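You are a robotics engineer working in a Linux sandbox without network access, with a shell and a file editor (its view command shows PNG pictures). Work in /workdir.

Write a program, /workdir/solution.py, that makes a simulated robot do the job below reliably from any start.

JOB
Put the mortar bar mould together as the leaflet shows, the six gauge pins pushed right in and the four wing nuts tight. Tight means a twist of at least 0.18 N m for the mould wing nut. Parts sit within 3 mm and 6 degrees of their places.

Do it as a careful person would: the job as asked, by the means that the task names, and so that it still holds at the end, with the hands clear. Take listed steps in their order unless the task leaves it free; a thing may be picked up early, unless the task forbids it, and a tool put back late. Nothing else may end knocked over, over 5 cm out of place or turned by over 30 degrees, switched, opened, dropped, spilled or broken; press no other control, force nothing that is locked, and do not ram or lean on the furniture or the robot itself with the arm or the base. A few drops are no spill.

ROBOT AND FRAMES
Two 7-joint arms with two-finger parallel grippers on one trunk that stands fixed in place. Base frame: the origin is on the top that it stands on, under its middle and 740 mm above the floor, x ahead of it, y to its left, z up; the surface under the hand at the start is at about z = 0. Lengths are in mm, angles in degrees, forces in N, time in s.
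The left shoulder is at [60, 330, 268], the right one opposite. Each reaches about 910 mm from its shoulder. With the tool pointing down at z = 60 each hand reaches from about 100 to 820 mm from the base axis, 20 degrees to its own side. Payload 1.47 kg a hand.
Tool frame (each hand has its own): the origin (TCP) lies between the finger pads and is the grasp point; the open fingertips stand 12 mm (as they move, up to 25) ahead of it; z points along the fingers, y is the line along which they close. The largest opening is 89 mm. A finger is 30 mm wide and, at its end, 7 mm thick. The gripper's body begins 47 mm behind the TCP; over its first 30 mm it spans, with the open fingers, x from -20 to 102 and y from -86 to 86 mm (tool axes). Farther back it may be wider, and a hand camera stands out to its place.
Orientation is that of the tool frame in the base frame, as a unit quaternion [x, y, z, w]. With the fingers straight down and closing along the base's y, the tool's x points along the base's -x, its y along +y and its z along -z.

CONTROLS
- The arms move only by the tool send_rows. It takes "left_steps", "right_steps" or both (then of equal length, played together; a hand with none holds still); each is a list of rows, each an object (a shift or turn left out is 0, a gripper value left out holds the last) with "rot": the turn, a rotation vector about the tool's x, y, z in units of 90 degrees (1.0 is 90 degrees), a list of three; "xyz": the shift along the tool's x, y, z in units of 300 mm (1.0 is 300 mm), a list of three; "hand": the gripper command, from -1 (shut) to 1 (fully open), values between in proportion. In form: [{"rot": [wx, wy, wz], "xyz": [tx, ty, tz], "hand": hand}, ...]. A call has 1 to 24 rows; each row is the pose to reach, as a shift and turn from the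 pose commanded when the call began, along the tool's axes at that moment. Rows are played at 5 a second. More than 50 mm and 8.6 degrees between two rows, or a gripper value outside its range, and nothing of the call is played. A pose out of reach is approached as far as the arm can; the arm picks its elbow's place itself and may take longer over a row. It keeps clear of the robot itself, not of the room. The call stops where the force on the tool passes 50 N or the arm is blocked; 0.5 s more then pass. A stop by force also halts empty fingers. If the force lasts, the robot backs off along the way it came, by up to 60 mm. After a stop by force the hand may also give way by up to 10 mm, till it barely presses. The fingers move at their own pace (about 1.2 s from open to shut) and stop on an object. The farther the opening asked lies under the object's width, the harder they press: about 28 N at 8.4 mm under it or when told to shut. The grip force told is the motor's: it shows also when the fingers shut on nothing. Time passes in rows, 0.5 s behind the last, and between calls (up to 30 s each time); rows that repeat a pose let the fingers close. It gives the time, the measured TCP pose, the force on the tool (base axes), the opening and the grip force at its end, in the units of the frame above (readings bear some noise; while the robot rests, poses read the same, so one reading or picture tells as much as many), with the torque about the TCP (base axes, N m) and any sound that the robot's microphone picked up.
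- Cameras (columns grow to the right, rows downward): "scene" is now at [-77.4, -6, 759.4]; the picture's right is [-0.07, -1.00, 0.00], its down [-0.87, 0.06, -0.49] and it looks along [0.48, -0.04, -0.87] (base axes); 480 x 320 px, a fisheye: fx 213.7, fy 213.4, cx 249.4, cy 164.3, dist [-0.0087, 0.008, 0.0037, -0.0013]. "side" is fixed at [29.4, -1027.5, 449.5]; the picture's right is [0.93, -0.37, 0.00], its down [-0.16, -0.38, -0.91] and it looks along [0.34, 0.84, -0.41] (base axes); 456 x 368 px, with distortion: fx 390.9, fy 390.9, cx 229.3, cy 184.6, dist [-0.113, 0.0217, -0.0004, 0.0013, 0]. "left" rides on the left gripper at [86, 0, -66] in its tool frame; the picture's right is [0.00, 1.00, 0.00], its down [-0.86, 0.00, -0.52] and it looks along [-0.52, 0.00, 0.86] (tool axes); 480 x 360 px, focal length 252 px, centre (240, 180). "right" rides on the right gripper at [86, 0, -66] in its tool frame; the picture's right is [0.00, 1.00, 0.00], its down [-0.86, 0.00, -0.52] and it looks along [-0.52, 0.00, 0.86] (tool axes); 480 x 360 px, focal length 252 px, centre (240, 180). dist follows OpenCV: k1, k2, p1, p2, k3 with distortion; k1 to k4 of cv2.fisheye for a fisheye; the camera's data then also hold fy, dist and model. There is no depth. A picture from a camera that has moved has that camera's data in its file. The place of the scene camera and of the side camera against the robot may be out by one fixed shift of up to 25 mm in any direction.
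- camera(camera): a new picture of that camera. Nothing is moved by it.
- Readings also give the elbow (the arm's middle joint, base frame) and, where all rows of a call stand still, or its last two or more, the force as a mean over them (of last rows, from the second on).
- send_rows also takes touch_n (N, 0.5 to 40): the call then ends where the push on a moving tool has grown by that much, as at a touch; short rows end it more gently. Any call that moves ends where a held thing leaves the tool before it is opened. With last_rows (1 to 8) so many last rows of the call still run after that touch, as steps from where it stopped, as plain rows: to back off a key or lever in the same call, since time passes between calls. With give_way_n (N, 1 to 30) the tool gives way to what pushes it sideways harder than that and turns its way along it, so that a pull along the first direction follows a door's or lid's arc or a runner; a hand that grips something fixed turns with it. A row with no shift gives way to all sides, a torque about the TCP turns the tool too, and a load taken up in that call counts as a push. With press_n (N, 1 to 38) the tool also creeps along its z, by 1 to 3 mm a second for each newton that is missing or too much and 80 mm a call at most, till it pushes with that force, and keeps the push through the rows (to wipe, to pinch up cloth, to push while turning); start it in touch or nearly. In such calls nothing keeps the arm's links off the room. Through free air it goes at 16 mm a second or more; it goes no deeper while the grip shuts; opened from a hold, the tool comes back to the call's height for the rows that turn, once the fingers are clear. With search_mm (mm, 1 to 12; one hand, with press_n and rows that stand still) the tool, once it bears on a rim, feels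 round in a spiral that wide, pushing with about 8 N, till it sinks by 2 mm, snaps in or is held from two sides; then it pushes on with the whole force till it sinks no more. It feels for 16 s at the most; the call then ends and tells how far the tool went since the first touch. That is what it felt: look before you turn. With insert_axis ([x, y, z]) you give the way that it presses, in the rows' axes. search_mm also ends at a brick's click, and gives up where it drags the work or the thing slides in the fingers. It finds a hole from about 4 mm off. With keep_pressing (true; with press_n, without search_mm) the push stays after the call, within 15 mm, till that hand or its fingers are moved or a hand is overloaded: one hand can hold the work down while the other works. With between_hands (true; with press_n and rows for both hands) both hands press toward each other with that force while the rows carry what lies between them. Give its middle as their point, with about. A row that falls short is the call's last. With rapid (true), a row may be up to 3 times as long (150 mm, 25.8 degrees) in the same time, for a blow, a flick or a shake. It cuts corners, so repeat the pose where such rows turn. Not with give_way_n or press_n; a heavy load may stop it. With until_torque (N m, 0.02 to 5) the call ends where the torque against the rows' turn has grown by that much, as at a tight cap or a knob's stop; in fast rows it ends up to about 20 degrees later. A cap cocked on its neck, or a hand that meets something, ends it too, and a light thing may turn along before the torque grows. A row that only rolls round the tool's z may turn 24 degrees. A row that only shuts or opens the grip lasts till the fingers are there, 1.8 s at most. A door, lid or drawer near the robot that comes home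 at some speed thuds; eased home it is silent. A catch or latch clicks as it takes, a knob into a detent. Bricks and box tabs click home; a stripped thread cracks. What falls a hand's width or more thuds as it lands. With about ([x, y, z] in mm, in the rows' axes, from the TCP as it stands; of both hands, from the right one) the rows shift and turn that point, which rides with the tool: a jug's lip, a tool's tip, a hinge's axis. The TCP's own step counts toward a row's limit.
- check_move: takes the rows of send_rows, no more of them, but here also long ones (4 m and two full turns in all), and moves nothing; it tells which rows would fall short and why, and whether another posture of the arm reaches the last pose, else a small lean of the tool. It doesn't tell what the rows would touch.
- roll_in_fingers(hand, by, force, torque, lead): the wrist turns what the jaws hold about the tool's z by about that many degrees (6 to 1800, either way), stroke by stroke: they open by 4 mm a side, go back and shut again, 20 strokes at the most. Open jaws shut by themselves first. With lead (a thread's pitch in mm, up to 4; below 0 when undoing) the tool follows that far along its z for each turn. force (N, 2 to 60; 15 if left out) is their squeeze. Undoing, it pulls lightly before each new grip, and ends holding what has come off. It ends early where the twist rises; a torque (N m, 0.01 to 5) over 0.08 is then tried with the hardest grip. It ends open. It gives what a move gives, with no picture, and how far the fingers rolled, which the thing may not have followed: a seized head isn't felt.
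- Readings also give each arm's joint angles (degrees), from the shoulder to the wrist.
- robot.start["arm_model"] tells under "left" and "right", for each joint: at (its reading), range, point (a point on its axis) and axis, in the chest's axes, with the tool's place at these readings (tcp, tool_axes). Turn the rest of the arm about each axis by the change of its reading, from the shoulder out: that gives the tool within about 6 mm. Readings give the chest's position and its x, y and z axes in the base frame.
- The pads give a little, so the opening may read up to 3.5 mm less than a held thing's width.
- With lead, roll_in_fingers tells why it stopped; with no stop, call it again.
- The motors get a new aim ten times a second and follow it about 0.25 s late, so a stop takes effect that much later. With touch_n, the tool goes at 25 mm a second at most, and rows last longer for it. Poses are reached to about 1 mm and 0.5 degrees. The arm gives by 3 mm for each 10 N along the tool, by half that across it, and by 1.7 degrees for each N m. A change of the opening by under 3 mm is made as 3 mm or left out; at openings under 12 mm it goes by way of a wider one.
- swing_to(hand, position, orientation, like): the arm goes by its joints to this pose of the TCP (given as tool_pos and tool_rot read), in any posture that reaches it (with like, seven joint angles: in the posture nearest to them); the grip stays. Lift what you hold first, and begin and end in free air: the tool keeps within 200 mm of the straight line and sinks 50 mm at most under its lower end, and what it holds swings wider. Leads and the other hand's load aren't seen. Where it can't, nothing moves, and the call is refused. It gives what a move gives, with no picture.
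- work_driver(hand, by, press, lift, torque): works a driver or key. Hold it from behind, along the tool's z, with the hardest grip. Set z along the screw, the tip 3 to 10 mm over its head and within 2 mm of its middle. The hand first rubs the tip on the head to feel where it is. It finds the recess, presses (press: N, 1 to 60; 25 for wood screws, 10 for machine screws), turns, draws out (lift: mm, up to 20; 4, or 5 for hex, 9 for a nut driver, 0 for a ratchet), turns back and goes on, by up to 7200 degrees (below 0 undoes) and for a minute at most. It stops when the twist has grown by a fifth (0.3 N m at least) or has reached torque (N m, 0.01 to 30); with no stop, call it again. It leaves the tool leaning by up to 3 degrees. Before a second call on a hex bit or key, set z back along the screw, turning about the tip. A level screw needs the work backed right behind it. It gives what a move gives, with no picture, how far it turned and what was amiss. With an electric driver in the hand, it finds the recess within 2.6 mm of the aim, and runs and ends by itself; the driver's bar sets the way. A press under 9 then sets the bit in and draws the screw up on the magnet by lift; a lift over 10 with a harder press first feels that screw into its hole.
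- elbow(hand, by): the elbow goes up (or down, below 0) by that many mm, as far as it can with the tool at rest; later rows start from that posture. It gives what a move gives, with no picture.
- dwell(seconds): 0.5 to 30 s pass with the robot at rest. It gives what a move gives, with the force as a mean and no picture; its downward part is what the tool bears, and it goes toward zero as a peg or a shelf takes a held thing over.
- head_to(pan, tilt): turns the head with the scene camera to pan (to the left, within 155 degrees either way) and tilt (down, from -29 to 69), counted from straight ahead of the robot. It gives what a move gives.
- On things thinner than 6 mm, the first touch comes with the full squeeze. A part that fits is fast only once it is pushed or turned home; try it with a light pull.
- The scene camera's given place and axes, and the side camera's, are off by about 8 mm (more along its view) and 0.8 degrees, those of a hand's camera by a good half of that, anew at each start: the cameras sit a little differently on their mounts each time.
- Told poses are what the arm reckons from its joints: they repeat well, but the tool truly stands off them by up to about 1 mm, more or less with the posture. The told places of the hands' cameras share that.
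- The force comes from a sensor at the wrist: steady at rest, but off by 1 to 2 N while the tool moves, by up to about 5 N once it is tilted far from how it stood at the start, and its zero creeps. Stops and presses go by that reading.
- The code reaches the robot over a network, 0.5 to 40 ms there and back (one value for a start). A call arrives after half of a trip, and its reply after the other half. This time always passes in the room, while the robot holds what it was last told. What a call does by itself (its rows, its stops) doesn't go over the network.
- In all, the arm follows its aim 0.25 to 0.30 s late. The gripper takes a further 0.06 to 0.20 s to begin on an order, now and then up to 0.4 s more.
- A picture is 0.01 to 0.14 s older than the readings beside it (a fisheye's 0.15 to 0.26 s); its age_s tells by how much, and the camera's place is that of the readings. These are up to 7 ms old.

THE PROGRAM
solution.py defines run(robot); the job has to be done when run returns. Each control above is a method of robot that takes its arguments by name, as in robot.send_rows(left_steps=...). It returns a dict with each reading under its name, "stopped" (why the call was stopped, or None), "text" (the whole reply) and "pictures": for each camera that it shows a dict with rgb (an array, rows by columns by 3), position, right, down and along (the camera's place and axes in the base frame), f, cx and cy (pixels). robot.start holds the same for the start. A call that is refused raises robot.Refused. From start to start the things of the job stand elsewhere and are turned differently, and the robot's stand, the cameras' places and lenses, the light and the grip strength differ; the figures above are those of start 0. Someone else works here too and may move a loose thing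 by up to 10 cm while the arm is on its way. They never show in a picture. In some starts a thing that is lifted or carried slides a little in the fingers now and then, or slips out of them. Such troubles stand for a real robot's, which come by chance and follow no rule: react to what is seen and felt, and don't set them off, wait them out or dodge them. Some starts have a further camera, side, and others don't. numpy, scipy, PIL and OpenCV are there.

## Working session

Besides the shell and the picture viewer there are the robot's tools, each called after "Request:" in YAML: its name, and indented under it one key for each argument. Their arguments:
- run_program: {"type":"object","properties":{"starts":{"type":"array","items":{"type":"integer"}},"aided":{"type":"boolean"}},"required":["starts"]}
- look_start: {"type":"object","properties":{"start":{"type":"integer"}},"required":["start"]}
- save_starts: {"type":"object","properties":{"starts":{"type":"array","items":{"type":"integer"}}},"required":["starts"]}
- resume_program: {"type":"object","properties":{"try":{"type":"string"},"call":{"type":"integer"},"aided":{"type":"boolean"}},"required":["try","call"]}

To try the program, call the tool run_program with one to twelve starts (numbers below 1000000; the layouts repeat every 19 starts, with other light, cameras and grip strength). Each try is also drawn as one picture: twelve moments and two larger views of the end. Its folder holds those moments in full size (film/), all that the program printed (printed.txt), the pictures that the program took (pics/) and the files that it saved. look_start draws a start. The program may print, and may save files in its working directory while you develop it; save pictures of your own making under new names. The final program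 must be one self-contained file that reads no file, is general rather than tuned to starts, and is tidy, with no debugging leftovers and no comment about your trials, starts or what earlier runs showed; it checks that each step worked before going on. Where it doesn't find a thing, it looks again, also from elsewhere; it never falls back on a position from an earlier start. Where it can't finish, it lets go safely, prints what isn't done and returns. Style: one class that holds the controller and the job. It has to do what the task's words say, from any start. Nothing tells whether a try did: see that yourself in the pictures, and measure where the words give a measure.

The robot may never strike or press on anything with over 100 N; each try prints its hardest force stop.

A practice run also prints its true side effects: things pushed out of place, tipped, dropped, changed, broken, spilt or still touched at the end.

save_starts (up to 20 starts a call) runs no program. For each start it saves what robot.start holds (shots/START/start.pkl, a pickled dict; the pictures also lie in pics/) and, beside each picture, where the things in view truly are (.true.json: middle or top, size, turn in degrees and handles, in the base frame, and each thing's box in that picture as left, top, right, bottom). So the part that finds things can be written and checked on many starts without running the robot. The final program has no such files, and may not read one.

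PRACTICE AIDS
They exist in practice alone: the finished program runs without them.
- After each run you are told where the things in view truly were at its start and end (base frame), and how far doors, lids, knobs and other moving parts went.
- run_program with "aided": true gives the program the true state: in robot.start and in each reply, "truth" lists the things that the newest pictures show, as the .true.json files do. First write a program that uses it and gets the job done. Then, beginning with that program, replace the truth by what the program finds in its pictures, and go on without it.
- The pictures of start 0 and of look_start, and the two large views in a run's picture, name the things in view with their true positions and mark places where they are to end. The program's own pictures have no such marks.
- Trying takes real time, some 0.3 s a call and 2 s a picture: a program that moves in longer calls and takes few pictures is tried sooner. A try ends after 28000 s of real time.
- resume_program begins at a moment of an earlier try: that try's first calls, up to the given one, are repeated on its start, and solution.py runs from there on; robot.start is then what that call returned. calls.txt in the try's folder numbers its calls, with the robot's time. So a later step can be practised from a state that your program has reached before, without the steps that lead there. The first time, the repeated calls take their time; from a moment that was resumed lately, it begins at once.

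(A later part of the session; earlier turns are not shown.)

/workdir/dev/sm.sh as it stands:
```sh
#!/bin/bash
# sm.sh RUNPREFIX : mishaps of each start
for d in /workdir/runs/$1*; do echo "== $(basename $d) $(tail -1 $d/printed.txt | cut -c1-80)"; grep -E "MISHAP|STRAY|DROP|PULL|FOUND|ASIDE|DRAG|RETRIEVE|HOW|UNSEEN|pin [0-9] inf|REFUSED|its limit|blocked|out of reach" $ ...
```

```bash
cd /workdir/dev; cat h_main.py
```

```text
# ---------------------------------------------------------------- the controller and the job

HANDS = ('left', 'right')
WIDE = 88.0
TRAVEL_FLOOR = 72.0
REST = np.array([90.0, 2, -84, 37, 0, 132, 0])


class Assembler:
    """Runs the robot and does the job; a step that goes wrong raises RuntimeError, and is tried anew after a look."""

    def __init__(self, robot):
        self.robot, self.now, self.hand = robot, robot.start, HANDS[0]
        chest = frame(self.now['chest position'], np.array(self.now['chest axes']).T)
        self.arms = {hand: arm_from(robot.start['arm_model'][hand], chest) for hand in HANDS}
        self.offsets = {hand: np.eye(4) for hand in HANDS}
        self.skew = dict(self.offsets)
        self.aims = {hand: self.tool(hand) for hand in HANDS}
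        self.mounts = {hand: np.eye(4) for hand in HANDS}
        self.set_backs = {hand: self.set_back(hand) for hand in HANDS}
        self.loads = {hand: None for hand in HANDS}
        self.tints = {hand: (0.3, 5.0) for hand in HANDS}
        self.failed = {hand: [] for hand in HANDS}
        self.base = self.home = self.leaflet = self.stray = None
        self.base_lost, self.roomy, self.pulls, self.margin = False, set(), 0, 0.0
        self.loose, self.leads, self.vain, self.spills, self.barren, self.hunts = [], [], [], [], [], 0
        self.fitted = {kind: set() for kind in COUNT}
        self.plates, self.tight, self.inspected = list(PLACES['plate']), set(), set()
        self.dice = np.random.default_rng(0)

    # ------------------------------------------------------------ readings and plain moves

    @property
    def aim(self):
        """The pose that the working hand was last told to take."""
        return self.aims[self.hand]

    @property
    def load(self):
        return self.loads[self.hand]

    def reading(self, name, hand=None):
        return np.array(self.now[f'{hand or self.hand}_{name}'], float)

    def tool(self, hand=None):
        """The measured pose, in the frame in which that hand's camera last told its place."""
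        axes = Rotation.from_quat(self.reading('tool_rot', hand)).as_matrix()
        return self.skew[hand or self.hand] @ frame(self.reading('tool_pos', hand), axes)

    def play(self, poses, width=None, **options):
        """Send rows to the working hand; tells why they were stopped, if they were."""
        steps = [inv(self.aim) @ pose for pose in poses]
        rows = [{'xyz': (step[:3, 3] / 300).tolist(), 'rot': (rotvec(step) / 90).tolist()} for step in steps]
        if width is not None:
            rows[0]['hand'] = float(np.clip(width / 44.5 - 1, -1, 1))
        self.now = self.robot.send_rows(**{f'{self.hand}_steps': rows}, **options)
        stopped = self.now['stopped'] or ('out of reach' if 'out of reach' in self.now['text'] else None)
        self.aims[self.hand] = self.tool() if stopped else poses[-1]
        if stopped == 'out of reach':
            self.failed[self.hand].append(self.reading('joint angles'))
        self.check_load()
        return stopped

    def is_holding(self):
        return self.reading('width') > 2 and self.reading('grip_force') > 4

    def check_load(self):
        if self.load and (not self.is_holding() or 'left the tool' in (self.now['stopped'] or '')):
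            kind, self.loads[self.hand] = self.load.kind, None
            self.lose(kind, self.tool())
            raise RuntimeError(f'the {kind} slipped out of the fingers')

    def lose(self, kind, pose):
        """Note that a part has fallen from there."""
        self.leads.append(pose[:3, 3] * (1, 1, 0))
        self.spills, self.barren = self.leads[-1:], []
        if kind in HALF:
            self.stray = stray_bar(kind, pose[:3, 3])

    def glide(self, goal, step=35.0, rest=0, **options):
        """Move in a straight line, by step mm a row, and stand for rest rows."""
        count = int(max(gap(self.aim, goal) / step, swing_angle(self.aim, goal) / 8)) + 1
        poses = [blend(self.aim, goal, (i + 1) / count) for i in range(count)] + [goal] * rest
        for i in range(0, len(poses), 24):
            stopped = self.play(poses[i:i + 24], **options)
            if stopped:
                return stopped
        return None

    def jaws(self, width):
        if width == 0 or abs(width - self.reading('width')) > 3:
            self.play([self.aim], width)
        return float(self.reading('width'))

    def squeeze(self, width, least=0.0):
        """Shut the fingers in steps till they grip well: with little way left to go they can't flick a part off."""
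        for width in np.arange(width, least - 3.9, -4):
            self.play([self.aim], width)
            if self.reading('grip_force') > 12:
                break
        return float(self.reading('width'))

    # ------------------------------------------------------------ obstacles

    def room(self):
        solids = grown(POLE, 4)
        if self.leaflet is not None:
            leaflet = prism_solid(LEAFLET_SIDE, -214, 214, turn(x=90))
            solids += [planes @ inv(self.leaflet) for planes in grown([leaflet], 4) + WALLS]
        return grown(solids + PEDESTALS + ([self.stray.solid] if self.stray else []), self.margin)

    def mould(self, without=None):
        """Solids for the base and what is on it, but for one (kind, place)."""
        solids = [box_solid((-102, 102, -108, 108, 0, BASE_TOP), self.base)]
        for i, (x, y) in enumerate(STUDS):
            reach, top = (18, 74 if i in self.tight else 80) if i in self.fitted['nut'] else (3, STUD_TOP)
            if without != ('nut', i) and (without is None or without[0] != 'plate'):
                box = (x - reach, x + reach, y - reach, y + reach, MOULD_TOP * (reach > 3), top)
                solids.append(box_solid(box, self.base))
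        for kind, box in [(kind, BOXES[kind]) for kind in HALF] + [('pin', box) for box in PIN_BOXES]:
            solids += [box_solid(box, self.base @ PLACES[kind][i]) for i in self.fitted[kind] if without != (kind, i)]
        return solids

    def clutter(self, without=None):
        return [box_solid(BOXES[part.kind], part.pose) for part in self.loose if part is not without]

    @staticmethod
    def bulk(width, load=None):
        spheres = hand_spheres(width)
        return spheres if load is None else np.vstack([spheres, load_spheres(load.kind, load.grip)])

    def arm_spheres(self, hand, joints=None):
        """The whole arm with its load, as it stands or at other joint angles."""
        arm, spheres = self.arms[hand], self.bulk(self.reading('width', hand), self.loads[hand])
        joints = (self.reading('joint angles', hand) if joints is None else joints)[None]
        middles = np.vstack([link_spheres(arm, joints)[0], carry(tool_frames(arm, joints)[0], spheres[:, :3])])
        return np.column_stack([middles, np.concatenate([arm.radii, spheres[:, 3]])])

    def arm_room(self, hand, joints, spheres, solids, other):
        """How far the arm's links keep from the solids, and all of it from itself and from the other arm."""
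        arm = self.arms[hand]
        links, tool = link_spheres(arm, joints), carry_all(tool_frames(arm, joints), spheres[:, :3])
        upper, stout = arm.link <= 2, spheres[:, 3] >= 5
        everything = np.concatenate([links, tool[:, stout]], axis=1)
        radii = np.concatenate([arm.radii, spheres[stout, 3]])
        return np.min([clearance(links[:, 2:], arm.radii[2:], solids + [BENCH_TOP]) - 8,
                       sphere_gap(tool, spheres[:, 3], links[:, upper], arm.radii[upper]) - 12,
                       sphere_gap(everything, radii, other[:, :3], other[:, 3]) - 38], axis=0)

    def setbacks(self, hand, joints):
        """How often a move to about these postures has failed."""
        near = (np.abs(joints - failed)[:, :6].max(axis=1) < 12 for failed in self.failed[hand])
        return sum(near, np.zeros(len(joints)))

    # ------------------------------------------------------------ planning

    def stations(self, hand, chains, spheres, solids):
        """For chains of tool poses, each passed in straight lines: a cost, and the joints at its first pose."""
        chains = np.asarray(chains)
        if len(chains) > 200:
            parts = [self.stations(hand, chains[i:i + 200], spheres, solids) for i in range(0, len(chains), 200)]
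            return tuple(np.concatenate(results) for results in zip(*parts))
        costs, starts = np.full(len(chains), np.inf), np.zeros((len(chains), 7))
        arm, room = self.arms[hand], self.room()
        other = self.arm_spheres(HANDS[hand == 'left'], REST)
        middles = carry_all(chains, spheres[:, :3])
        space = clearance(middles, spheres[:, 3], solids + room + [BEHIND]).min(axis=1)
        good = (space > 0.5) & ((middles[..., 2] - spheres[:, 3]).min(axis=(1, 2)) > -1)
        good &= clearance(middles[:, 0], spheres[:, 3], room) > 5
        good &= np.linalg.norm(carry_all(chains[:, -1], [(0, 0, -247)])[:, 0] - arm.points[0], axis=1) < 730
        good = np.flatnonzero(good)
        if len(good) == 0:
            return costs, starts
        joints, real = postures(arm, chains[good, -1])
        owner, joints = np.repeat(good, real.shape[1])[real.ravel()], joints[real]
        cost = np.maximum(10 - space[owner], 0) / 8
        for i in reversed(range(chains.shape[1])):
            joints, real = solve(arm, chains[owner, i], joints, 1 if i == chains.shape[1] - 1 else 5)
            cost = cost + np.where(real, strain(arm, joints), np.inf) / chains.shape[1]
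            owner, joints, cost = (a[np.isfinite(cost)] for a in (owner, joints, cost))
            if len(owner) == 0:
                return costs, starts
            left = self.arm_room(hand, joints, spheres, solids + room, other)
            cost = cost + np.where(left > 5, np.maximum(45 - left, 0) / 30, np.inf) / chains.shape[1]
            cost = cost + 3 * self.setbacks(hand, joints)
        for k in np.argsort(-cost):
            costs[owner[k]], starts[owner[k]] = cost[k], joints[k]
        return costs, starts

    def route(self, goal):
        """Postures from here to the goal, such that the joints can go evenly from each to the next."""
        arm, start = self.arms[self.hand], self.reading('joint angles')
        spheres = self.bulk(self.reading('width'), self.load)
        solids = self.room() + grown([BENCH_TOP], TRAVEL_FLOOR)
        other = self.arm_spheres(HANDS[self.hand == 'left'])

        def space(joints):
            tool = clearance(carry_all(tool_frames(arm, joints), spheres[:, :3]), spheres[:, 3], solids + [BEHIND])
            return np.minimum(tool, self.arm_room(self.hand, joints, spheres, solids, other))

        def clear(a, b):
            shares = np.linspace(0, 1, int(np.abs((b - a) * (1, 1, 1, 1, 0.6, 0.6, 0.3)).max() / 2.5) + 3)
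            joints = a + np.outer(shares, b - a)
            left = space(joints)
            away = np.abs(joints[:, None, :6] - (start[:6], goal[:6])).max(axis=2)
            shunned = self.setbacks(self.hand, joints[away.min(axis=1) > 25]).any()
            return not shunned and bool(np.all(left > np.minimum((ends - 3 + away).min(axis=1), 20)))

        ends = space(np.array([start, goal]))
        if clear(start, goal):
            return [goal]
        trees = [[[start]], [[goal]]]
        for attempt in range(8):
            vias = start + self.dice.uniform(-0.1, 1.1, (400, 7)) * (goal - start)
            vias[::4], vias[1::4] = start, goal
            vias[:, :6] += self.dice.normal(size=(400, 6)) * self.dice.uniform(3, 30 + 5 * attempt, (400, 1))
            vias = vias[np.isfinite(strain(arm, vias))]
            vias = sorted(vias[space(vias) > 25], key=lambda v: np.linalg.norm(v - start) + np.linalg.norm(v - goal))
            for via in vias[::1 + attempt % 3][:60]:
                ways = []
                for tree in trees:
                    near = sorted(tree[1:], key=lambda way: np.linalg.norm(way[-1] - via))
                    ways.append(next((way for way in tree[:1] + near[:2] if clear(way[-1], via)), None))
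                    if ways[-1] is not None:
                        tree.append(ways[-1] + [via])
                if ways[0] is not None and ways[1] is not None:
                    return ways[0][1:] + [via] + ways[1][::-1]
        raise RuntimeError('no free way for the arm')

    def travel(self, joints, pose=None):
        """Swing the working arm to a posture, in stretches over which the tool keeps near a straight line."""
        arm = self.arms[self.hand]
        pending, detours = self.route(joints), 0
        while pending:
            start, goal = self.reading('joint angles'), pending[0]
            path = tool_frames(arm, start + np.outer(np.linspace(0, 1, 15), goal - start))[:, :3, 3]
            bow = np.linalg.norm(path - np.linspace(path[0], path[-1], 15), axis=1).max()
            if bow > 110 or path[:, 2].min() < min(path[0, 2], path[-1, 2]) - 30:
                pending.insert(0, (start + goal) / 2)
                continue
            target = tool_frames(arm, goal[None])[0] if pose is None or len(pending) > 1 else pose
            told = inv(self.offsets[self.hand]) @ target
            try:
                self.now = self.robot.swing_to(hand=self.hand, position=told[:3, 3].tolist(), like=goal.tolist(),
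                                               orientation=Rotation.from_matrix(told[:3, :3]).as_quat().tolist())
            except self.robot.Refused as refusal:
                if np.abs(goal - start).max() > 20:
                    pending.insert(0, (start + goal) / 2)
                    continue
                self.failed[self.hand] += [goal, joints]
                raise RuntimeError(f'swing refused: {refusal}') from None
            self.skew[self.hand] = self.offsets[self.hand]
            self.aims[self.hand] = self.tool() if self.now['stopped'] else target
            self.check_load()
            if self.now['stopped']:
                self.failed[self.hand] += [self.reading('joint angles'), joints]
                raise RuntimeError(f'swing {self.now["stopped"]}')
            pending.pop(0)
            if pending and np.abs(self.reading('joint angles') - goal).max() > 8:
                pending, detours = self.route(joints), detours + 1
                if detours > 5:
                    raise RuntimeError('the arm does not take the postures asked for')

    def park(self):
        joints = self.reading('joint angles')
        if np.abs(joints - REST)[:6].max() > 12:
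            self.travel(np.append(REST[:6], np.clip(joints[6], -90, 90)))

    def use(self, hand):
        if hand != self.hand:
            self.park()
            self.hand = hand

    def effort(self, hand, joints):
        """A cost for getting that hand to these postures."""
        return np.abs(joints - self.reading('joint angles', hand)).max(axis=-1) / 300 + 0.5 * (hand != self.hand)

    # ------------------------------------------------------------ looking

    def set_back(self, hand):
        """The shift from where a hand camera is told to sit to its usual place on the gripper."""
        off = carry(inv(self.tool(hand) @ CAMERA_MOUNT), self.now['pictures'][hand]['position'])
        return shift(*-off * (np.linalg.norm(off) > 2.5))

    def look(self):
        """A picture from the working hand, with the robot masked out."""
        picture = self.robot.camera(camera=self.hand)['pictures'][self.hand]
        view = make_view(picture, self.mounts[self.hand], self.offsets[self.hand], self.set_backs[self.hand])
        view.width = float(self.reading('width'))
        drift = view.tool @ inv(self.tool())
        self.skew[self.hand], self.aims[self.hand] = drift @ self.skew[self.hand], view.tool
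        self.mask(view)
        return view

    def mask(self, view):
        view.free[:] = 1
        for box in finger_boxes(view.width):
            cover(view, carry(view.tool, box_corners(np.add(box, (-1, 1) * 3))))
        cover_spheres(view, self.arm_spheres(HANDS[self.hand == 'left']) + (0, 0, 0, 10))
        cover_spheres(view, self.arm_spheres(self.hand)[:6] + (0, 0, 0, 10))
        for corners in STAND:
            cover(view, corners)
        if self.load:
            cover(view, carry(view.tool @ self.load.grip, box_corners(np.add(BOXES[self.load.kind], (-0.8, 0.8) * 3))))

    def mask_bench(self, view):
        """Mark what the picture shows, and take the bench's colour.

        plain: the workplace but for the mould's own brass; floor: the bench or the base; open: the bench alone.
        """
        view.plain, view.tops = np.zeros_like(view.free), {z: np.zeros_like(view.free) for z in (BASE_TOP, MOULD_TOP)}
        cover(view, np.vstack([lift(BENCH, z, self.leaflet) for z in (0, 30)]), view.plain, 1.0)
        cover(view, np.vstack([lift(LEAFLET_SIDE, z, self.leaflet @ turn(x=90)) for z in (-216, 216)]), view.plain)
        for kind, box in (('pin', (-21, 1, -10, 10, -10, 10)), ('nut', (-21, 21, -21, 21, 0, 30))):
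            for i in self.fitted[kind]:
                cover(view, carry(self.base @ PLACES[kind][i], box_corners(box)), view.plain)
        view.plain *= view.free
        view.floor = view.plain.copy()
        for kind in HALF:
            for i in self.fitted[kind]:
                corners = carry(self.base @ PLACES[kind][i], box_corners(np.add(BOXES[kind], (-2, 2) * 3)))
                cover(view, corners, view.floor)
                cover(view, carry(self.base @ PLACES[kind][i], box_corners(BOXES[kind])[1::2]), view.tops[MOULD_TOP], 1)
        cover(view, lift(rect(-100, 100, -106, 106), BASE_TOP + 8, self.base), view.tops[BASE_TOP], 1.0)
        view.open = view.floor.copy()
        cover(view, carry(self.base, box_corners((-103, 103, -109, 109, 0, BASE_TOP))), view.open)
        if view.open.sum() > 2000:
            self.tints[self.hand] = [float(np.median(channel[view.open > 0.5])) for channel in (view.warm, view.light)]
        view.bench_warm, view.bench_light = self.tints[self.hand]

    def viewpoints(self, hand, targets, distances, pitches, yaws=range(0, 360, 30)):
        """Tool poses that have a target in the upper middle of the picture, with their costs and joints."""
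        poses = np.array([shift(*target) @ turn(z=yaw) @ DOWN @ turn(y=pitch - 22) @ shift(z=-distance)
                          @ turn(y=22) @ shift(*-CAMERA_MOUNT[:3, 3]) for target, distance, pitch, yaw
                          in itertools.product(targets, distances, pitches, yaws)])
        spheres = self.bulk(WIDE, self.loads[hand])
        costs, joints = self.stations(hand, poses[:, None], spheres, grown([BENCH_TOP], TRAVEL_FLOOR + 15))
        return poses, costs, joints

    def look_at(self, target, distances, pitches, liking=lambda pose: 0.0, hands=HANDS, width=WIDE):
        options = []
        for hand in [self.hand] if self.load else hands:
            poses, costs, joints = self.viewpoints(hand, [target], distances, pitches)
            costs = costs + 2 * self.effort(hand, joints) + [liking(pose) for pose in poses]
            k = costs.argmin()
            options.append(Bag(hand=hand, pose=poses[k], joints=joints[k], cost=costs[k]))
        best = min(options, key=lambda option: option.cost)
        if not np.isfinite(best.cost):
            raise RuntimeError('no place to look from')
        self.use(best.hand)
        if self.load is None:
            self.jaws(width)
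        self.travel(best.joints, best.pose)
        self.play([self.aim])
        return self.look()

    def head_view(self, pan, tilt):
        self.now = self.robot.head_to(pan=float(pan), tilt=float(tilt))
        self.now = self.robot.dwell(seconds=0.5)
        view = make_view(self.robot.camera(camera='scene')['pictures']['scene'])
        for hand in HANDS:
            cover_spheres(view, self.arm_spheres(hand) + (0, 0, 0, 10))
        return view

    def get_bearings(self):
        """With both arms raised, find the base and the leaflet with the head camera."""
        for hand in HANDS:
            self.hand = hand
            self.travel(np.where((1, 0, 1, 0, 0, 0, 1), self.reading('joint angles'), REST))
            self.park()
        for pan in (0, 45, -45, 90, -90):
            first = self.head_view(pan, 60)
            base = spot_base(first)
            if base is None:
                continue
            second = self.head_view(np.degrees(np.arctan2(base[1, 3], base[0, 3] + 77)), 52)
            leaflet = spot_leaflet([first, second], base)
            if leaflet.match > 0.35:
                self.base, self.leaflet = base, leaflet.pose
                return
        raise RuntimeError('the base and the leaflet are not to be seen')

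    def calibrate(self):
        """From the fingers and three views of the bare base: how the camera sits, and how high the arm truly is."""
        views = []
        for width in (WIDE, 50, 16):
            turns = [heading(view.tool) for view in views]
            views.append(self.look_at(self.base[:3, 3], (290, 340), (12, 28), lambda pose: sum(
                4 * max(0.0, 1 - abs(wrap(heading(pose) - other)) / 110) for other in turns), [self.hand], width))
        rough = guess_camera(views)
        fingers = [finger_shape(view.width) for view in views]

        def own(mount):
            return [(view, body, inv(CAMERA_MOUNT @ mount), [], True) for view, body in zip(views, fingers)]

        rough = rough @ nudge(fit(lambda x: own(rough @ nudge(x)), (3, 3, 3, 0.5, 0.5, 0.5), (4, 3, 2, 1.5)).x)
        for view in views:
            view.camera = view.told @ rough
            self.mask(view)
        fits = [found for found in map(self.find_base, views) if found]
        if not fits:
            raise RuntimeError('the hand camera does not find the base')
        base = max(fits, key=lambda found: found.evidence).pose

        def layout(x):
            mount = rough @ nudge(x[:6])
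            return own(mount) + [(view, SHAPES['base'], inv(view.told @ mount) @ base @ flat(*x[6:]), [], False)
                                 for view in views]

        result = fit(layout, (2, 2, 2, 0.6, 0.6, 0.6, 4, 4, 2, 2), (7, 5, 3, 2, 1.5, 1.5))
        if result.score < 0.55:
            raise RuntimeError('the hand camera could not be calibrated')
        base = base @ flat(*result.x[6:])
        self.mounts[self.hand], self.offsets[self.hand] = rough @ nudge(result.x[:6]), shift(z=-base[2, 3])
        self.base = self.home = self.offsets[self.hand] @ base

    def find_base(self, view):
        """Find the bare base anywhere in a picture that shows most of it."""
        rough = spot_base(view, self.base[:3, 3])
        if rough is None:
            return None
        fits = []
        for quarter in range(4):
            pose = rough @ turn(z=90 * quarter)
            if abs(wrap(heading(pose) - heading(self.base))) <= 90:
                fits.append(fit_level(view, SHAPES['base'], pose, pose[:3, 3], [], (10, 10, 5, 0.5),
                                      (9, 6, 4, 3, 2, 1.5)))
        best = max(fits, key=lambda found: found.score)
        return best if best.score > 0.5 else None

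    def read_leaflet(self):
        """Pin the leaflet down with the hand camera: parts may lie close to its foot."""
        ahead = self.leaflet[:3, 0]
        view = self.look_at(carry(self.leaflet, (30, 0, 50)), (340, 400), (30, 45),
                            lambda pose: 3 * (1 - unit(pose[:2, 0]) @ ahead[:2]))
        rough = settle_leaflet([view], self.leaflet)
        sheet = fit_level(view, LEAFLET_SHEET, rough.pose, rough.pose[:3, 3], [], (8, 8, 3, 0.5), (8, 5, 3, 2))
        if rough.match > 0.3:
            self.leaflet = sheet.pose if sheet.score > 0.4 else rough.pose

    def take_stock(self, view, around=None):
        """Bring the list of loose parts up to date with a picture."""
        self.mask_bench(view)
        blockers = self.mould()
        bars = find_bars(view, blockers, around)
        blockers = blockers + [box_solid(BOXES[bar.kind], bar.pose) for bar in bars]
        fallen = ('pin' if self.vacant('pin') else 'nut') if self.spills else None
        brass = find_brass(view, blockers, around, fallen)
        for part in filter(self.on_bench, bars + brass):
            part.spot = middle(part.kind, part.pose)
            if part.odd and any(np.linalg.norm(spot - part.spot) < 20 for spot in self.barren):
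                continue
            part.misses = sum(np.linalg.norm((tried[:3, 3] - part.spot)[:2]) < 30 for tried in self.vain)
            part.trust = part.merit * part.whole * min(1.0, 300 / np.linalg.norm(part.spot - view.camera[:3, 3])) ** 0.5
            rivals = [old for old in self.loose if overlap(old, part)]
            if all(part.trust > 0.9 * old.trust for old in rivals) and part.trust > 0.35:
                self.loose = [old for old in self.loose if all(old is not rival for rival in rivals)] + [part]

    def look_down(self, spot):
        """Take stock from steeply above a spot, from where the mould hides the least of it."""
        ring, solids = spot + lift(ngon(14, 12), 2), grown(self.mould()[1:], 2)

        def liking(pose):
            eye = (pose @ CAMERA_MOUNT)[:3, 3]
            slant = np.linalg.norm((eye - spot)[:2]) / 50
            return self.dice.uniform(0, 1) + slant + 8 * np.mean(hidden(ring, eye, solids))

        view = self.look_at(spot, (220, 270), (0, 11, 22, 33, 44), liking)
        self.sight_mould(view, needed=False)
        self.sight_studs(view)
        self.take_stock(view, spot)
        return view

    def on_bench(self, part, margin=0.0):
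        spot = carry(inv(self.leaflet), middle(part.kind, part.pose))[:2]
        return bool(np.all((spot > BENCH[0] + margin) & (spot < BENCH[2] - margin)))

    def missing(self, kind):
        """How many parts of a kind are unaccounted for."""
        return COUNT[kind] - len(self.fitted[kind]) - sum(part.kind == kind for part in self.loose)

    def search(self, enough, limit=14):
        """Look over the bench, each time where the least has been seen, till enough() parts are known."""
        leads, self.leads = self.leads, []
        if self.spills and leads and not enough():
            self.look_down(leads[-1])
        if enough():
            return
        cells = carry(self.leaflet, plane_grid((-590, 190), (-620, 630), 20.0, 6).reshape(-1, 3))
        under = np.all(np.abs(carry(inv(self.base), cells)[:, :2]) < 110, axis=1)
        behind = np.all(np.abs(carry(inv(self.leaflet), cells)[:, :2] - (100, 0)) < (100, 210), axis=1)
        cells[under] += BASE_TOP * UP
        interest = sum(np.exp(-0.5 * (np.linalg.norm((cells - spot)[:, :2], axis=1) / reach) ** 2) / reach ** 2
                       for spot, reach in [(self.base[:3, 3], 330)] + [(lead, 90) for lead in leads + self.spills])
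        interest *= ~behind * np.where(under, 3 * len(self.spills), 1)
        grid = plane_grid((-520, 100), (-525, 530), 150.0).reshape(-1, 3)
        targets = np.vstack([carry(self.leaflet, grid + (*self.dice.uniform(-40, 40, 2), 0)), self.base[:3, 3]])
        options = []
        for hand in HANDS:
            poses, costs, joints = self.viewpoints(hand, targets, (340,), (18, 36), range(0, 360, 60))
            for i in np.flatnonzero(costs < 3):
                options.append(Bag(hand=hand, pose=poses[i], cost=costs[i], joints=joints[i],
                                   sight=self.sight(poses[i] @ CAMERA_MOUNT, cells)))
        for _ in range(limit):
            if enough() or not options:
                return
            best = max(options, key=lambda o: interest @ o.sight / (4 + o.cost + 2 * self.effort(o.hand, o.joints)))
            options = [option for option in options if option is not best]
            try:
                self.use(best.hand)
                self.jaws(WIDE)
                self.travel(best.joints, best.pose)
            except RuntimeError:
                continue
            view = self.look()
            self.take_stock(view)
            interest = interest * np.where(best.sight & (read(view, view.plain, cells)[0] > 0.5), 0.2, 1.0)

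    def sight(self, camera, points):
        """Which points a hand camera would show well."""
        x, y, z = carry(inv(camera), points).T
        good = (np.abs(x) < 0.8 * z) & (y > -0.55 * z) & (y < 0.25 * z)
        good &= np.linalg.norm(points[:, :2] - camera[:2, 3], axis=1) < 0.9 * camera[2, 3]
        good[good] = ~hidden(points[good], camera[:3, 3], grown(self.room(), 7) + self.mould(), margin=3)
        return good
```

```bash
cd /workdir/dev; cat i_xfit.py; cat c_fit.py
```

```text
    # ------------------------------------------------------------ fitting the parts

    def place_of_load(self, seat):
        return inv(seat) @ self.tool() @ self.load.grip

    def line_up(self, pose, back):
        """Bring the load to a pose by way of a point just before it, where the arm's sag is taken out."""
        goal = pose @ inv(self.load.grip)
        self.move(shift(*back) @ goal, step=12)
        self.aims[self.hand] = self.tool()
        self.move(goal, step=5, rest=2)

    def wiggle(self, way, depth, radius, **options):
        """Go depth along the z of a frame while weaving across it, so that a part slips off any rim."""
        rows = np.arange(1, 25)
        weave = radius * np.sin(2 * np.pi * rows[:, None] / (8, 6, 12)) * (1, 1, 0.35)
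        return self.play([way @ flat(*sway, depth * row / 24) @ inv(way) @ self.aim
                          for row, sway in zip(rows, weave)], **options)

    def wrench(self):
        return np.concatenate([self.reading('ft_force'), self.reading('wrist_torque')])

    def ease(self, free):
        """Shift and turn away from what pushes the load sideways; free is the wrench with nothing touched."""
        x, y, _, _, _, twist = self.wrench() - free
        spot = self.aim[:3, 3]
        step = np.clip((0.25 * x, 0.25 * y, 3 * twist), (-1, -1, -0.5), (1, 1, 0.5))
        self.move(shift(*spot) @ flat(*step) @ shift(*-spot) @ self.aim)

    def deliver(self):
        """Bring the load to the handiest free seat, or else to a spot from where it can go there."""
        load = self.load
        seats, costs, joints = self.puts(self.hand, load.kind, [load])
        if not np.isfinite(costs.min()) and gap(load.grip, load.meant.grip) < 4:
            seats, costs, joints = self.puts(self.hand, load.kind, [load.meant])
        costs = costs[0] + self.effort(self.hand, joints[0])
        load.tries += 1
        if load.astray or load.stance == 'lying nut' or load.tries > 3 or not np.isfinite(costs.min()):
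            self.set_aside()
            return False
        i, spin = seats[costs.argmin()]
        above = approach(load.kind, self.seat(load.kind, i) @ turn(z=spin), load.grip)[0]
        self.travel(joints[0, costs.argmin()], above)
        view = self.look()
        self.sight_load(view)
        self.sight_mould(view)
        self.sight_studs(view)
        if i in self.fitted[load.kind]:
            return False
        if load.astray:
            raise RuntimeError(f'the {load.kind} has slid in the fingers')
        put_in = {'pin': self.insert_pin, 'nut': self.start_nut}.get(load.kind, self.lower_bar)
        try:
            put_in(self.seat(load.kind, i) @ turn(z=spin))
        finally:
            # Even a small part that slips on its way in mostly lands in its seat; the next look there tells.
            if self.load is None and self.stray is None:
                self.fitted[load.kind].add(i)
        return True

    def level_bar(self, seat):
        """If the bar has swivelled in the fingers, raise its low end; tells the height of the other above the seat."""
        aim, load, grip = self.aim, self.load, self.load.grip
        self.sight_load(self.look())
        self.aims[self.hand] = aim
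        if abs(self.place_of_load(seat)[0, 3]) > 4.5:
            load.grip = grip
        place = self.place_of_load(seat)
        tilt = rotvec(place)[1]
        end = carry(place, (-np.sign(tilt) * HALF[load.kind][0] * 0.92, 0, 0))
        if abs(tilt) > 1:
            self.move(seat @ shift(*end) @ turn(y=-tilt) @ shift(*-end) @ inv(seat) @ self.aim, step=1.2)
        return end[2]

    def sink_bar(self, seat, free, entry):
        """Work a bar down stage by stage; tells whether it came to rest on the base."""
        low_stops = 0
        for _ in range(14):
            height = self.place_of_load(seat)[2, 3]
            stopped = self.wiggle(seat @ DOWN, min(height + 4, 4 if height > entry - 6 else 11), 1.1, touch_n=9)
            height = self.level_bar(seat)
            low_stops += bool(stopped and height < 5)
            if stopped and height < 2 or low_stops == 2:
                return True
            if height > entry - 2.5:
                return False
            if stopped:
                self.move(shift(z=2.5) @ self.aim, step=1, rest=2)
            self.ease(free)
        return False

    def lower_bar(self, seat):
        load = self.load
        entry = STUD_TOP - BASE_TOP if load.kind == 'plate' else BAR_HEIGHT
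        self.line_up(shift(z=entry + 1.5) @ seat, 5 * UP)
        free = self.wrench()
        self.wiggle(seat @ DOWN, 4.5, 1.3 + 0.3 * load.tries)
        if not self.sink_bar(seat, free, entry):
            for _ in range(int((entry + 14 - self.place_of_load(seat)[2, 3]) / 11)):
                self.wiggle(seat @ DOWN, -11, 0.8)
            raise RuntimeError(f'the {load.kind} did not go in')
        if load.kind == 'plate':
            self.move(shift(*-seat[:3, 1] * (1.8 + self.place_of_load(seat)[1, 3])) @ self.aim, step=1, rest=1)
        self.let_go()
        self.move(HOVER @ self.aim, step=20)

    def feel_in(self, way, start, depth):
        """From start, work a small load by depth along the z of way into its seat; tells whether it went in."""
        for x, y in ((0, 0), (1.2, 0), (-1.2, 0), (0, 1.2), (0, -1.2)):
            self.line_up(way @ shift(x, y) @ inv(way) @ start, -4 * way[:3, 2])
            self.wiggle(way, 4.5, 1.5, touch_n=8)
            for attempt in range(5):
                gone = (self.tool() @ self.load.grip - start)[:3, 3] @ way[:3, 2]
                if gone > depth - (1.5 if attempt < 2 else 3.5):
                    return True
                if attempt == 4 or (attempt and gone < 4.5):
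                    break
                self.wiggle(way, depth + 1 - gone, 0.8, touch_n=6)
            self.wiggle(way, -gone - 2, 0.5)
        return False

    def insert_pin(self, seat):
        self.move(approach('pin', seat, self.load.grip)[1], step=15)
        if not self.feel_in(seat @ turn(y=90), seat @ shift(x=-25.5), 24.5):
            self.load.astray = True
            raise RuntimeError('the pin did not go in')
        grip = self.load.grip
        self.let_go()
        self.push_pin(seat, grip)

    def push_pin(self, seat, grip):
        """Push a pin home with the edge of the shut fingers, turned as they would be to hold it at grip."""
        edge = carry(inv(grip), [(x, 0, fingertip(0) - z) for x in (-15.1, 15.1) for z in range(25)])
        home = seat @ shift(x=-16 - edge[np.abs(edge[:, 2]) < 6.5, 0].max()) @ inv(grip)
        self.move(shift(*-10 * seat[:3, 0]) @ home, step=10)
        self.jaws(0)
        self.glide(shift(*4 * seat[:3, 0]) @ home, step=1, touch_n=7)
        if (home - self.tool())[:3, 3] @ seat[:3, 0] > 2:
            self.wiggle(seat @ turn(y=90), 12, 0.8, touch_n=10)
        self.move(shift(*-10 * seat[:3, 0]) @ home, step=10)
        self.move(shift(z=80) @ self.aim)

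    def start_nut(self, seat):
        place = inv(self.base) @ seat
        self.move(shift(z=36) @ seat @ inv(self.load.grip), step=15, rest=1)
        self.sight_mould(self.look(), needed=False)
        seat = self.base @ place
        if not self.feel_in(seat @ DOWN, shift(z=STUD_TOP - MOULD_TOP + 1.5) @ seat, 8.5):
            self.load.astray = True
            raise RuntimeError('the nut did not go onto its stud')
        self.let_go()
        self.move(HOVER @ self.aim, step=20)

    # ------------------------------------------------------------ tightening

    def roll(self, start, was, to, step=22.0, **options):
        """Turn the tool about its axis, between angles counted from start; tells the angle that it got to."""
        count = int(abs(to - was) / step) + 1
        sink = np.linspace(0, max(to - was, 0) / 150, count + 1)
        stopped = self.play([start @ turn(z=angle) @ shift(z=depth)
                             for angle, depth in zip(np.linspace(was, to, count + 1), sink)][step < 8:], **options)
        if stopped and 'torque' not in stopped:
            raise RuntimeError(f'the turn was cut short: {stopped}')
        return (heading(inv(start) @ self.tool()) + 60) % 360 - 60 if stopped else to

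    def twist(self):
        return self.reading('wrist_torque')[2]

    def screw_down(self, start, angle):
        """Half turns with the hub between the pads till the nut bears, then small steps till it is tight."""
        bearing, unloaded = False, []
        for _ in range(22):
            unloaded.append(self.twist())
            if abs(self.jaws(0) - 12) > 2.5:
                raise RuntimeError('the nut was not caught')
            if not bearing and angle < 180:
                angle = self.roll(start, angle, 180, until_torque=0.15)
                bearing = angle != 180
            for _ in range(int(min(205 - angle, 70) / 5) if bearing else 0):
                angle = self.roll(start, angle, angle + 5, step=1.3)
                if self.twist() - np.mean(unloaded) > TIGHT:
                    self.jaws(NUT_CLEAR)
                    return
            bearing = self.twist() - np.mean(unloaded) > 0.12
            self.jaws(NUT_CLEAR)
            if angle > 160:
                angle = self.roll(start, angle, angle - 180)
        raise RuntimeError('the nut does not get tight')

    def feel_wings(self):
        """How high the nut that was just turned stands, by a touch on its wings."""
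        above = shift(z=30) @ self.aim
        self.move(above, step=10)
        self.jaws(0)
        self.glide(shift(z=-19) @ above, step=1.5, touch_n=3)
        height = self.tool()[2, 3] - fingertip(0)
        self.move(shift(z=50) @ above)
        return height

    def tighten(self, i):
        plan = self.plan_turning(i)
        if not np.isfinite(plan.cost):
            raise RuntimeError('no room to turn the nut')
        self.use(plan.hand)
        self.jaws(NUT_CLEAR)
        self.travel(plan.joints, HOVER @ self.seat('nut', i) @ turn(z=plan.yaw) @ TURNING)
        for angle in (0, 90, 180):
            if angle:
                self.roll(self.aim, 0, 90)
            view = self.look()
            self.sight_mould(view)
            nut = self.sight_nut(view, i)
            if nut is not None:
                break
        else:
            self.strike_off('nut', i)
        start = self.seat('nut', i) @ turn(z=plan.yaw) @ TURNING
        angle = self.roll(HOVER @ start, angle, (heading(start) - heading(nut) + 15) % 180 - 15)
        self.move(shift(z=25) @ start @ turn(z=angle), step=25)
        self.move(start @ turn(z=angle), step=5, touch_n=6)
        self.screw_down(start, angle)
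        if abs(self.feel_wings() - MOULD_TOP - BOXES['nut'][5]) > 3:
            raise RuntimeError('the nut is not down on the plate')
        self.tight.add(i)
        if len(self.tight) == COUNT['nut']:
            self.inspected.clear()
        return True
# ---------------------------------------------------------------- pictures and fitting shapes to them

def project(view, points, camera=None):
    local = carry(inv(view.camera if camera is None else camera), points)
    depth = np.maximum(local[..., 2:], 1e-3)
    if view.dist is None:
        return local[..., :2] / depth * view.f + view.centre
    radius = np.maximum(np.linalg.norm(local[..., :2], axis=-1, keepdims=True), 1e-9)
    angle = np.arctan2(radius, local[..., 2:])
    bent = angle * (1 + sum(k * angle ** (2 * i + 2) for i, k in enumerate(view.dist)))
    return local[..., :2] / radius * bent * view.f + view.centre


def on_plane(view, pixels, z):
    """Where the rays of a hand camera's pixels meet a level plane."""
    pixels = np.asarray(pixels, float)
    rays = np.concatenate([(pixels - view.centre) / view.f, np.ones(pixels.shape[:-1] + (1,))], axis=-1)
    rays = rays @ view.camera[:3, :3].T
    return view.camera[:3, 3] + rays * (z - view.camera[2, 3]) / np.minimum(rays[..., 2:], -1e-3)


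def sample(image, pixels, border=cv2.BORDER_REPLICATE):
    """Bilinear values of an image at an array of pixel places."""
    places = np.clip(pixels, -999, 9999).astype(np.float32).reshape(-1, 2)
    count = len(places)
    places = np.vstack([places, np.zeros((-count % 256 or 256 * (count == 0), 2), np.float32)])
    values = cv2.remap(image, places.reshape(-1, 256, 2), None, cv2.INTER_LINEAR, borderMode=border)
    return values.reshape((-1,) + image.shape[2:])[:count].reshape(pixels.shape[:-1] + image.shape[2:])


def seen_edges(view, body, local, blockers=(), own=False):
    """The edge samples of a body at local (in the camera's frame) that nothing hides."""
    eye = inv(local)[:3, 3]
    points, tangents = outline_samples(body, eye)
    keep = ~hidden(points, eye, body.solids) & (carry(local, points)[:, 2] > 15)
    keep &= ~hidden(carry(local, points), np.zeros(3), blockers, margin=0.6)
    pixels = project(view, carry(local, points), np.eye(4))
    along = project(view, carry(local, points + tangents), np.eye(4)) - pixels
    keep &= np.all((pixels > 2) & (pixels < np.array(view.image.shape[1::-1]) - 3), axis=1)
    keep &= np.linalg.norm(along, axis=1) > 0.25 * view.f[0] / np.maximum(carry(local, points)[:, 2], 1)
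    if not own:
        keep &= sample(view.free, pixels) > 0.99
    along = unit(along[keep])
    return Bag(points=points[keep], pixels=pixels[keep], along=along, tangents=tangents[keep],
               across=along[:, ::-1] * (1, -1))


def find_edges(view, edges, reach):
    """For each edge sample: how far across it the picture's edge lies (px), and that edge's contrast."""
    offsets = np.arange(-reach - 1, reach + 1.01, 0.5)
    places = edges.pixels[:, None] + offsets[None, :, None] * edges.across[:, None]
    profile = sum(sample(view.image, places + k * edges.along[:, None]) for k in (-1, 0, 1)) / 3
    slope = np.linalg.norm(profile[:, 2:] - profile[:, :-2], axis=2) / np.sqrt(3)
    offsets = offsets[1:-1]
    left, middle, right = slope[:, :-2], slope[:, 1:-1], slope[:, 2:]
    merit = np.where((middle >= left) & (middle > right), np.sqrt(middle), 0.0)
    merit *= np.exp(-0.5 * (offsets[1:-1] / (0.7 * reach)) ** 2)
    best = merit.argmax(axis=1)
    rows = np.arange(len(best))
    a, b, c = left[rows, best], middle[rows, best], right[rows, best]
    found = offsets[1:-1][best] + 0.25 * np.clip((a - c) / np.minimum(a - 2 * b + c, -1e-6), -1, 1)
    return found, np.where(merit[rows, best] > 0, b, 0.0)


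def fit(layout, spread, reaches=(6, 4, 3, 2, 1.5)):
    """Find the numbers x (near 0, within about spread) that lay shapes onto the edges in pictures.

    layout(x) lists (view, shape, its frame as seen from the camera, solids in the way, is it the hand itself).
    """
    spread = np.asarray(spread, float)
    x = np.zeros(len(spread))
    for reach in reaches:
        items = layout(x)
        moved = [layout(x + 0.02 * step) for step in np.eye(len(x))]
        jacobian, miss, weight = [], [], []
        for i, (view, body, local, blockers, own) in enumerate(items):
            edges = seen_edges(view, body, local, blockers, own)
            found, contrast = find_edges(view, edges, reach)
            columns = [project(view, carry(m[i][2], edges.points), np.eye(4)) - edges.pixels for m in moved]
            jacobian.append(np.sum(np.array(columns) * edges.across, axis=2).T / 0.02)
            miss.append(found)
            weight.append(np.clip((contrast - 1.5) / 6, 0, 1))
        jacobian, miss, weight = np.vstack(jacobian), np.concatenate(miss), np.concatenate(weight)
        step = np.zeros(len(x))
        for scale in (1.0, 0.6, 0.4, 0.3):
            w = weight / (1 + ((miss - jacobian @ step) / (scale * reach)) ** 2) ** 2
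            normal = jacobian.T @ (jacobian * w[:, None]) + np.diag(1 / spread ** 2)
            step = np.linalg.solve(normal, jacobian.T @ (w * miss) - x / spread ** 2)
        x = x + step
    support = float(np.sum(weight * (np.abs(miss - jacobian @ step) < 0.9)))
    return Bag(x=x, count=len(miss), evidence=support - 0.4 * len(miss), score=support / max(len(miss), 10))
```

```bash
cd /workdir/dev; cat z_dev.py rbar.py rf.py res.sh t40.py; sed -i 's/MISHAP|STRAY|DROP/MISHAP|# STRAY|DROP/' sm.sh
```

```text
import pickle, time, os, copy, traceback
np.set_printoptions(precision=2,suppress=True,linewidth=200)
NAMES={'plate':'end plate','wall':'mould wall','pin':'gauge pin','nut':'mould wing nut'}
class Spy:
    "logs pictures, states and truth for offline work"
    def __init__(s,robot):
        s.r=robot; s.Refused=robot.Refused; s.start=robot.start; s.truth=robot.start.get('truth'); s.job=None; s.n=0; s.T=time.time(); s.calls=0; s.f=open('trace.txt','w')
    def __getattr__(s,name):
        def call(**k):
            s.calls+=1
            try: o=getattr(s.r,name)(**k)
            except s.r.Refused as e:
                print(s.calls,name,'REFUSED',e,np.round(k.get('like',[])),np.round(k.get('position',[])),file=s.f,flush=True); raise
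            j=s.job
            if name=='camera':
                s.truth=o.get('truth'); s.n+=1
                where=[f.name for f in traceback.extract_stack() if f.name not in('call','look','<module>')][-3:]
                pickle.dump(dict(picture=o['pictures'][k['camera']],camera=k['camera'],truth=s.truth,state=j.snapshot(),where=where,call=s.calls),open(f'v{s.n:03d}.pkl','wb'))
                print(s.calls,'camera',k['camera'],f'v{s.n:03d}',where,file=s.f,flush=True)
            elif name!='check_move':
                h=j.hand; extra=[l for l in o['text'].split('\n') if (':' not in l[:26] or l.startswith(('sound','heard'))) and 'joints allow' not in l and not l.startswith('stopped')]
                print(s.calls,name,h,len(k.get(h+'_steps',[])),{a:b for a,b in k.items() if a in('touch_n','press_n','search_mm','until_torque','give_way_n')},'t',o['t'],o[h+'_tool_pos'],'F',o[h+'_ft_force'],'T',o[h+'_wrist_torque'],'w',o[h+'_width'],o[h+'_grip_force'],'q',np.round(o[h+'_joint angles']).astype(int).tolist(),(o['stopped'] or '')[:90],extra or '',('DEV',np.round(np.subtract(o[h+'_joint angles'],k['like'])).astype(int).tolist()) if 'like' in k and np.abs(np.subtract(o[h+'_joint angles'],k['like'])).max()>4 else '',file=s.f,flush=True)
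            return o
        return call
class Dev(Assembler):
    def snapshot(s):
        d={k:v for k,v in vars(s).items() if k not in('robot','now','dice') and not callable(v)}
        d['now']={k:v for k,v in s.now.items() if k not in('pictures','truth')}
        return d
    def say(s,*a):
        print('   #',*a,f"[{s.robot.calls} t={s.now['t']} real={time.time()-s.robot.T:.0f}]",file=s.robot.f,flush=True)
    def truth(s,kind,spot):
        L=[t for t in s.robot.truth or [] if t['name']==NAMES.get(kind,'mould base')]
        if L:
            t=min(L,key=lambda t:np.linalg.norm(np.array(t['centre'])-spot)); return np.array(t['centre']),t['yaw'],t['tilt']
    def err(s,kind,pose):
        t=s.truth(kind,middle(kind,pose) if kind in BOXES else pose[:3,3])
        if t is None: return 'unseen'
        m=middle(kind,pose) if kind in BOXES else pose[:3,3]
        return f"err{np.round(m-t[0],1)} yaw{wrap(heading(pose)-t[1]-90*(kind=='plate'),180):.1f} tilt{t[2]}"
    def sight_load(s,view,fresh=False):
        g=s.load.grip
        try: r=super().sight_load(view,fresh)
        except RuntimeError as m: s.say(m); raise
        d=s.load.grip; p=np.array([s.load.pad[0],0,s.load.pad[1]]); e=d@inv(g)
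        print('   # load',s.load.kind,f'{r.score:.2f}',r.count,'ASTRAY '+str(r.x.round(1)) if s.load.astray else '','same' if d is g else np.append(carry(e,p)-p,rotvec(e)).round(1),s.err(s.load.kind,view.tool@d),file=s.robot.f,flush=True); return r
    def fit_mould(s,view,pose,*a):
        r=super().fit_mould(view,pose,*a); print('   # mould',f'{r.score:.2f}',r.count,r.x.round(2),s.err('base',r.base),file=s.robot.f,flush=True); return r
    def note(s,m):
        print('   # MISHAP',repr(m)[:150],[f.name for f in traceback.extract_tb(m.__traceback__)][3:],file=s.robot.f,flush=True)
        if not isinstance(m,RuntimeError): traceback.print_exc(file=s.robot.f)
    def advance(s):
        st=s.next_step(); r=super().advance(); print('   # STEP',st[0].__name__,st[1:],r,s.now['t'],file=s.robot.f,flush=True); return r
    def pick_up(s,p):
        print('   # PICK',p.hand,stance(p.part),p.part.spot.round(),p.hold.pitch,p.hold.opening,p.hold.final,round(p.cost,1),file=s.robot.f,flush=True); return super().pick_up(p)
    def set_aside(s):
        s.say('ASIDE',s.load.stance,s.load.astray,s.load.tries); return super().set_aside()
    def drag(s,p):
        s.say('DRAG',p.part.kind); return super().drag(p)
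    def feel_wings(s):
        r=super().feel_wings(); s.say('wings',round(r,1)); return r
    def plan_pull(s):
        r=super().plan_pull()
        if r: s.say('PULL',r.hand,r.stud,r.way.round(),(r.end[:2,3]-s.base[:2,3]).round(),round(heading(inv(s.base)@r.end)),r.cramped)
        return r
    def find_mould(s):
        s.fit_mould=lambda *a:Assembler.fit_mould(s,*a)
        try: super().find_mould()
        finally: del s.fit_mould
        s.say('FOUND',s.base[:2,3].round(1),round(heading(s.base),1),s.err('base',s.base))
    def retrieve(s,p):
        s.say('RETRIEVE',p.kind,stance(p),p.spot.round(),p.misses); return super().retrieve(p)
    def plan_retrieval(s,p):
        r=super().plan_retrieval(p); s.say('HOW',p.spot.round(),round(p.area),r.hand,r.hold.pitch,r.hold.opening,inv(r.hold.grip)[:3,3].round(),round(heading(inv(r.hold.grip))),'pinch' if r.way is None else ('rake' if r.hold.raking else 'push',r.way[:2].round().tolist()),round(r.cost,1)); return r
    def sight_stray(s):
        k=s.stray.kind; p=super().sight_stray(); s.say('STRAY',k,carry(inv(s.base),middle(k,p)).round(),'up',p[2,:3].round(2),s.err(k,p)); return p
    def plan_rescue(s,k,p):
        r=super().plan_rescue(k,p); o=r.hold; s.say('HOW',r.hand,'edges' if o.width==40 else 'faces',o.pitch,o.opening,carry(inv(o.grip),(o.pad[0],0,o.pad[1])).round(),round(r.cost,1)); return r
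    def level_bar(s,seat):
        r=super().level_bar(seat); print('   # height',round(r,1),file=s.robot.f); return r
    def sight_nut(s,v,i):
        r=super().sight_nut(v,i); print('   # nut',i,*(('UNSEEN',) if r is None else (r[2,3].round(1),s.err('nut',r))),file=s.robot.f); return r
    def sight_pin(s,v,i):
        r=super().sight_pin(v,i); print('   # pin',i,round(r,1),s.err('pin',s.seat('pin',i)),file=s.robot.f); return r
def resumed(robot,path):
    spy=Spy(robot); j=Dev.__new__(Dev); vars(j).update(pickle.load(open('/workdir/runs/'+path+'.pkl','rb'))['state']); [vars(j).setdefault(*kv) for kv in dict(stray=None,vain=[],home=j.base,roomy={k for k in COUNT if j.fitted[k]},pulls=0,margin=0.,spills=[j.base[:3,3]] if j.base is not None else [],barren=[],hunts=0,set_backs={h:np.eye(4) for h in HANDS},tints={h:(.3,5.) for h in HANDS}).items()]; [vars(p).setdefault("odd",bool(getattr(p,"floor",0))) for p in j.loose]; j.robot=spy; spy.job=j; j.dice=np.random.default_rng(0); j.now=robot.start; j.skew=dict(j.offsets); j.aims={h:j.tool(h) for h in HANDS}; return j
def tell(j,w=''):
    print(w,j.reading('tool_pos'),'F',j.reading('ft_force'),'T',j.reading('wrist_torque'),'w',j.reading('width'),(j.now['stopped'] or '')[:230])
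def true(j,kind):
    j.look(); p=j.tool()[:3,3]; L=[t for t in j.robot.truth if t['name']==NAMES[kind]]
    if L: t=min(L,key=lambda t:np.linalg.norm(np.array(t['centre'])-p)); print('   truth',t['centre'],t['yaw'],t['tilt'],t.get('foot_top_z'))
def run(robot):
    R=np.random.default_rng(int(abs(robot.start['left_tool_pos'][0]*1000+robot.start['right_tool_pos'][1]*77)))
    todo={('plate',int(R.integers(2))),('wall',int(R.integers(2))),('wall',2),('wall',3)}
    class Clumsy(Dev):
        def lower_bar(j,seat):
            key=(j.load.kind,len(j.fitted[j.load.kind]))
            if key not in todo: return super().lower_bar(seat)
            todo.discard(key); kind=key[0]; mode=R.choice(['near','above','line','over','in'],p=[.25,.2,.15,.3,.1]); ap=approach(kind,seat,j.load.grip)
            if mode=='line': j.move(shift(*R.normal(0,2,2),2)@ap[1])
            if mode=='in':
                j.line_up(shift(z=(53 if kind=='plate' else 40)+1.5)@seat,5*UP); j.wiggle(seat@DOWN,R.uniform(2,8),1.3,touch_n=9)
            if mode=='over': j.move(shift(*R.normal(0,35,2),10)@ap[0]@turn(z=R.normal(0,20)))
            if mode=='near': j.move(shift(*R.normal(0,60,2),25)@ap[0]@turn(z=R.normal(0,25)))
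            j.loads[j.hand]=None; moving=mode in('near','over')
            way=np.append(R.normal(0,9,2),0)*moving; tilt=R.normal(0,2,3)*moving
            j.play([shift(*way*k)@j.aim@turn(*tilt*k) for k in(1,2,3,4)],40)
            j.say('DROP',kind,mode); j.lose(kind,j.tool()); raise RuntimeError('dropped')
        def next_step(j):
            return None if len(j.fitted['wall'])==4 and not j.stray else super().next_step()
    spy=Spy(robot); j=Clumsy(spy); spy.job=j; j.work(); j.say('end')
def run(robot):
    spy=Spy(robot); j=Dev(spy); spy.job=j; j.work(); j.say('end')
#!/bin/bash
# res.sh RUN/vNNN [max steps] : program that goes on from that picture's state
cat > /tmp/rr.py <<F
def run(robot):
    j=resumed(robot,'$1'); j.survey=lambda:None; adv=j.advance; n=[0]
    def advance():
        n[0]+=1
        if n[0]>${2:-999}: raise SystemExit
        return adv()
    j.advance=advance
    ${3:-pass}
    try: j.work()
    except SystemExit: pass
    j.say('end')
F
/workdir/dev/mk.sh /tmp/rr.py
python3 -c "
import pickle;d=pickle.load(open('/workdir/runs/$1.pkl','rb'));t=d['state']['now']['t'];print('spy call',d['call'],'t',t)
print([l for l in open('/workdir/runs/$1'[:-4]+'calls.txt') if 'camera' in l and abs(float(l.split()[1])-t)<1.5])"
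from t39 import *
ims=[]; sel=list(map(int,sys.argv[1:])); prev={}
for k,c in enumerate(cases()):
    if sel and k not in sel: continue
    V=[]; sc=[]
    for n in range(c.n,c.n+3):
        j,v,d=restore(f'/workdir/runs/{c.run}/v{n:03d}.pkl'); j.mask_bench(v); V.append(v)
        r=Assembler.fit_mould(j,v,j.base); sc.append(round(r.score,2))
    if r.score>.56: j.base,j.plates=r.base,r.plates
    T=time.time()
    old=[]
    solids=j.mould(('plate',None))+j.clutter()
    for kind,pose in prev.get(c.run,[]):
        f=fit_bar(V,kind,pose,solids,False)
        if f.score>.4: old.append(box_solid(BOXES[kind],f.pose))
    f=find_stray(V,c.kind,c.spot,solids+old,[j.seat(c.kind,i) for i in j.vacant(c.kind)])
    if f is None: print(k,'none'); continue
    prev.setdefault(c.run,[]).append((c.kind,f.pose))
    m=middle(c.kind,f.pose); L=[t for t in d['truth'] if t['name']==NAMES[c.kind]]
    t=min(L,key=lambda t:np.linalg.norm(np.array(t['centre'])-m))
    print(k,c.kind,sc,f'score {f.score:.2f} ev {f.evidence:.0f} n {f.count}','err',(m-t['centre']).round(1),'tilt',round(np.degrees(np.arccos(abs(f.pose[2,2])))),t['tilt'],'from spot',round(np.linalg.norm((m-c.spot)[:2])),f'{time.time()-T:.1f}s',flush=True)
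    ims+=draw([(v,OUTLINES[c.kind] if sel else SHAPES[c.kind],inv(v.camera)@f.pose,[],False) for v in V[:3 if sel else 1]],1)
sheet(ims,'/workdir/pics/s.png',3 if sel else 6,1 if sel else .66)
```

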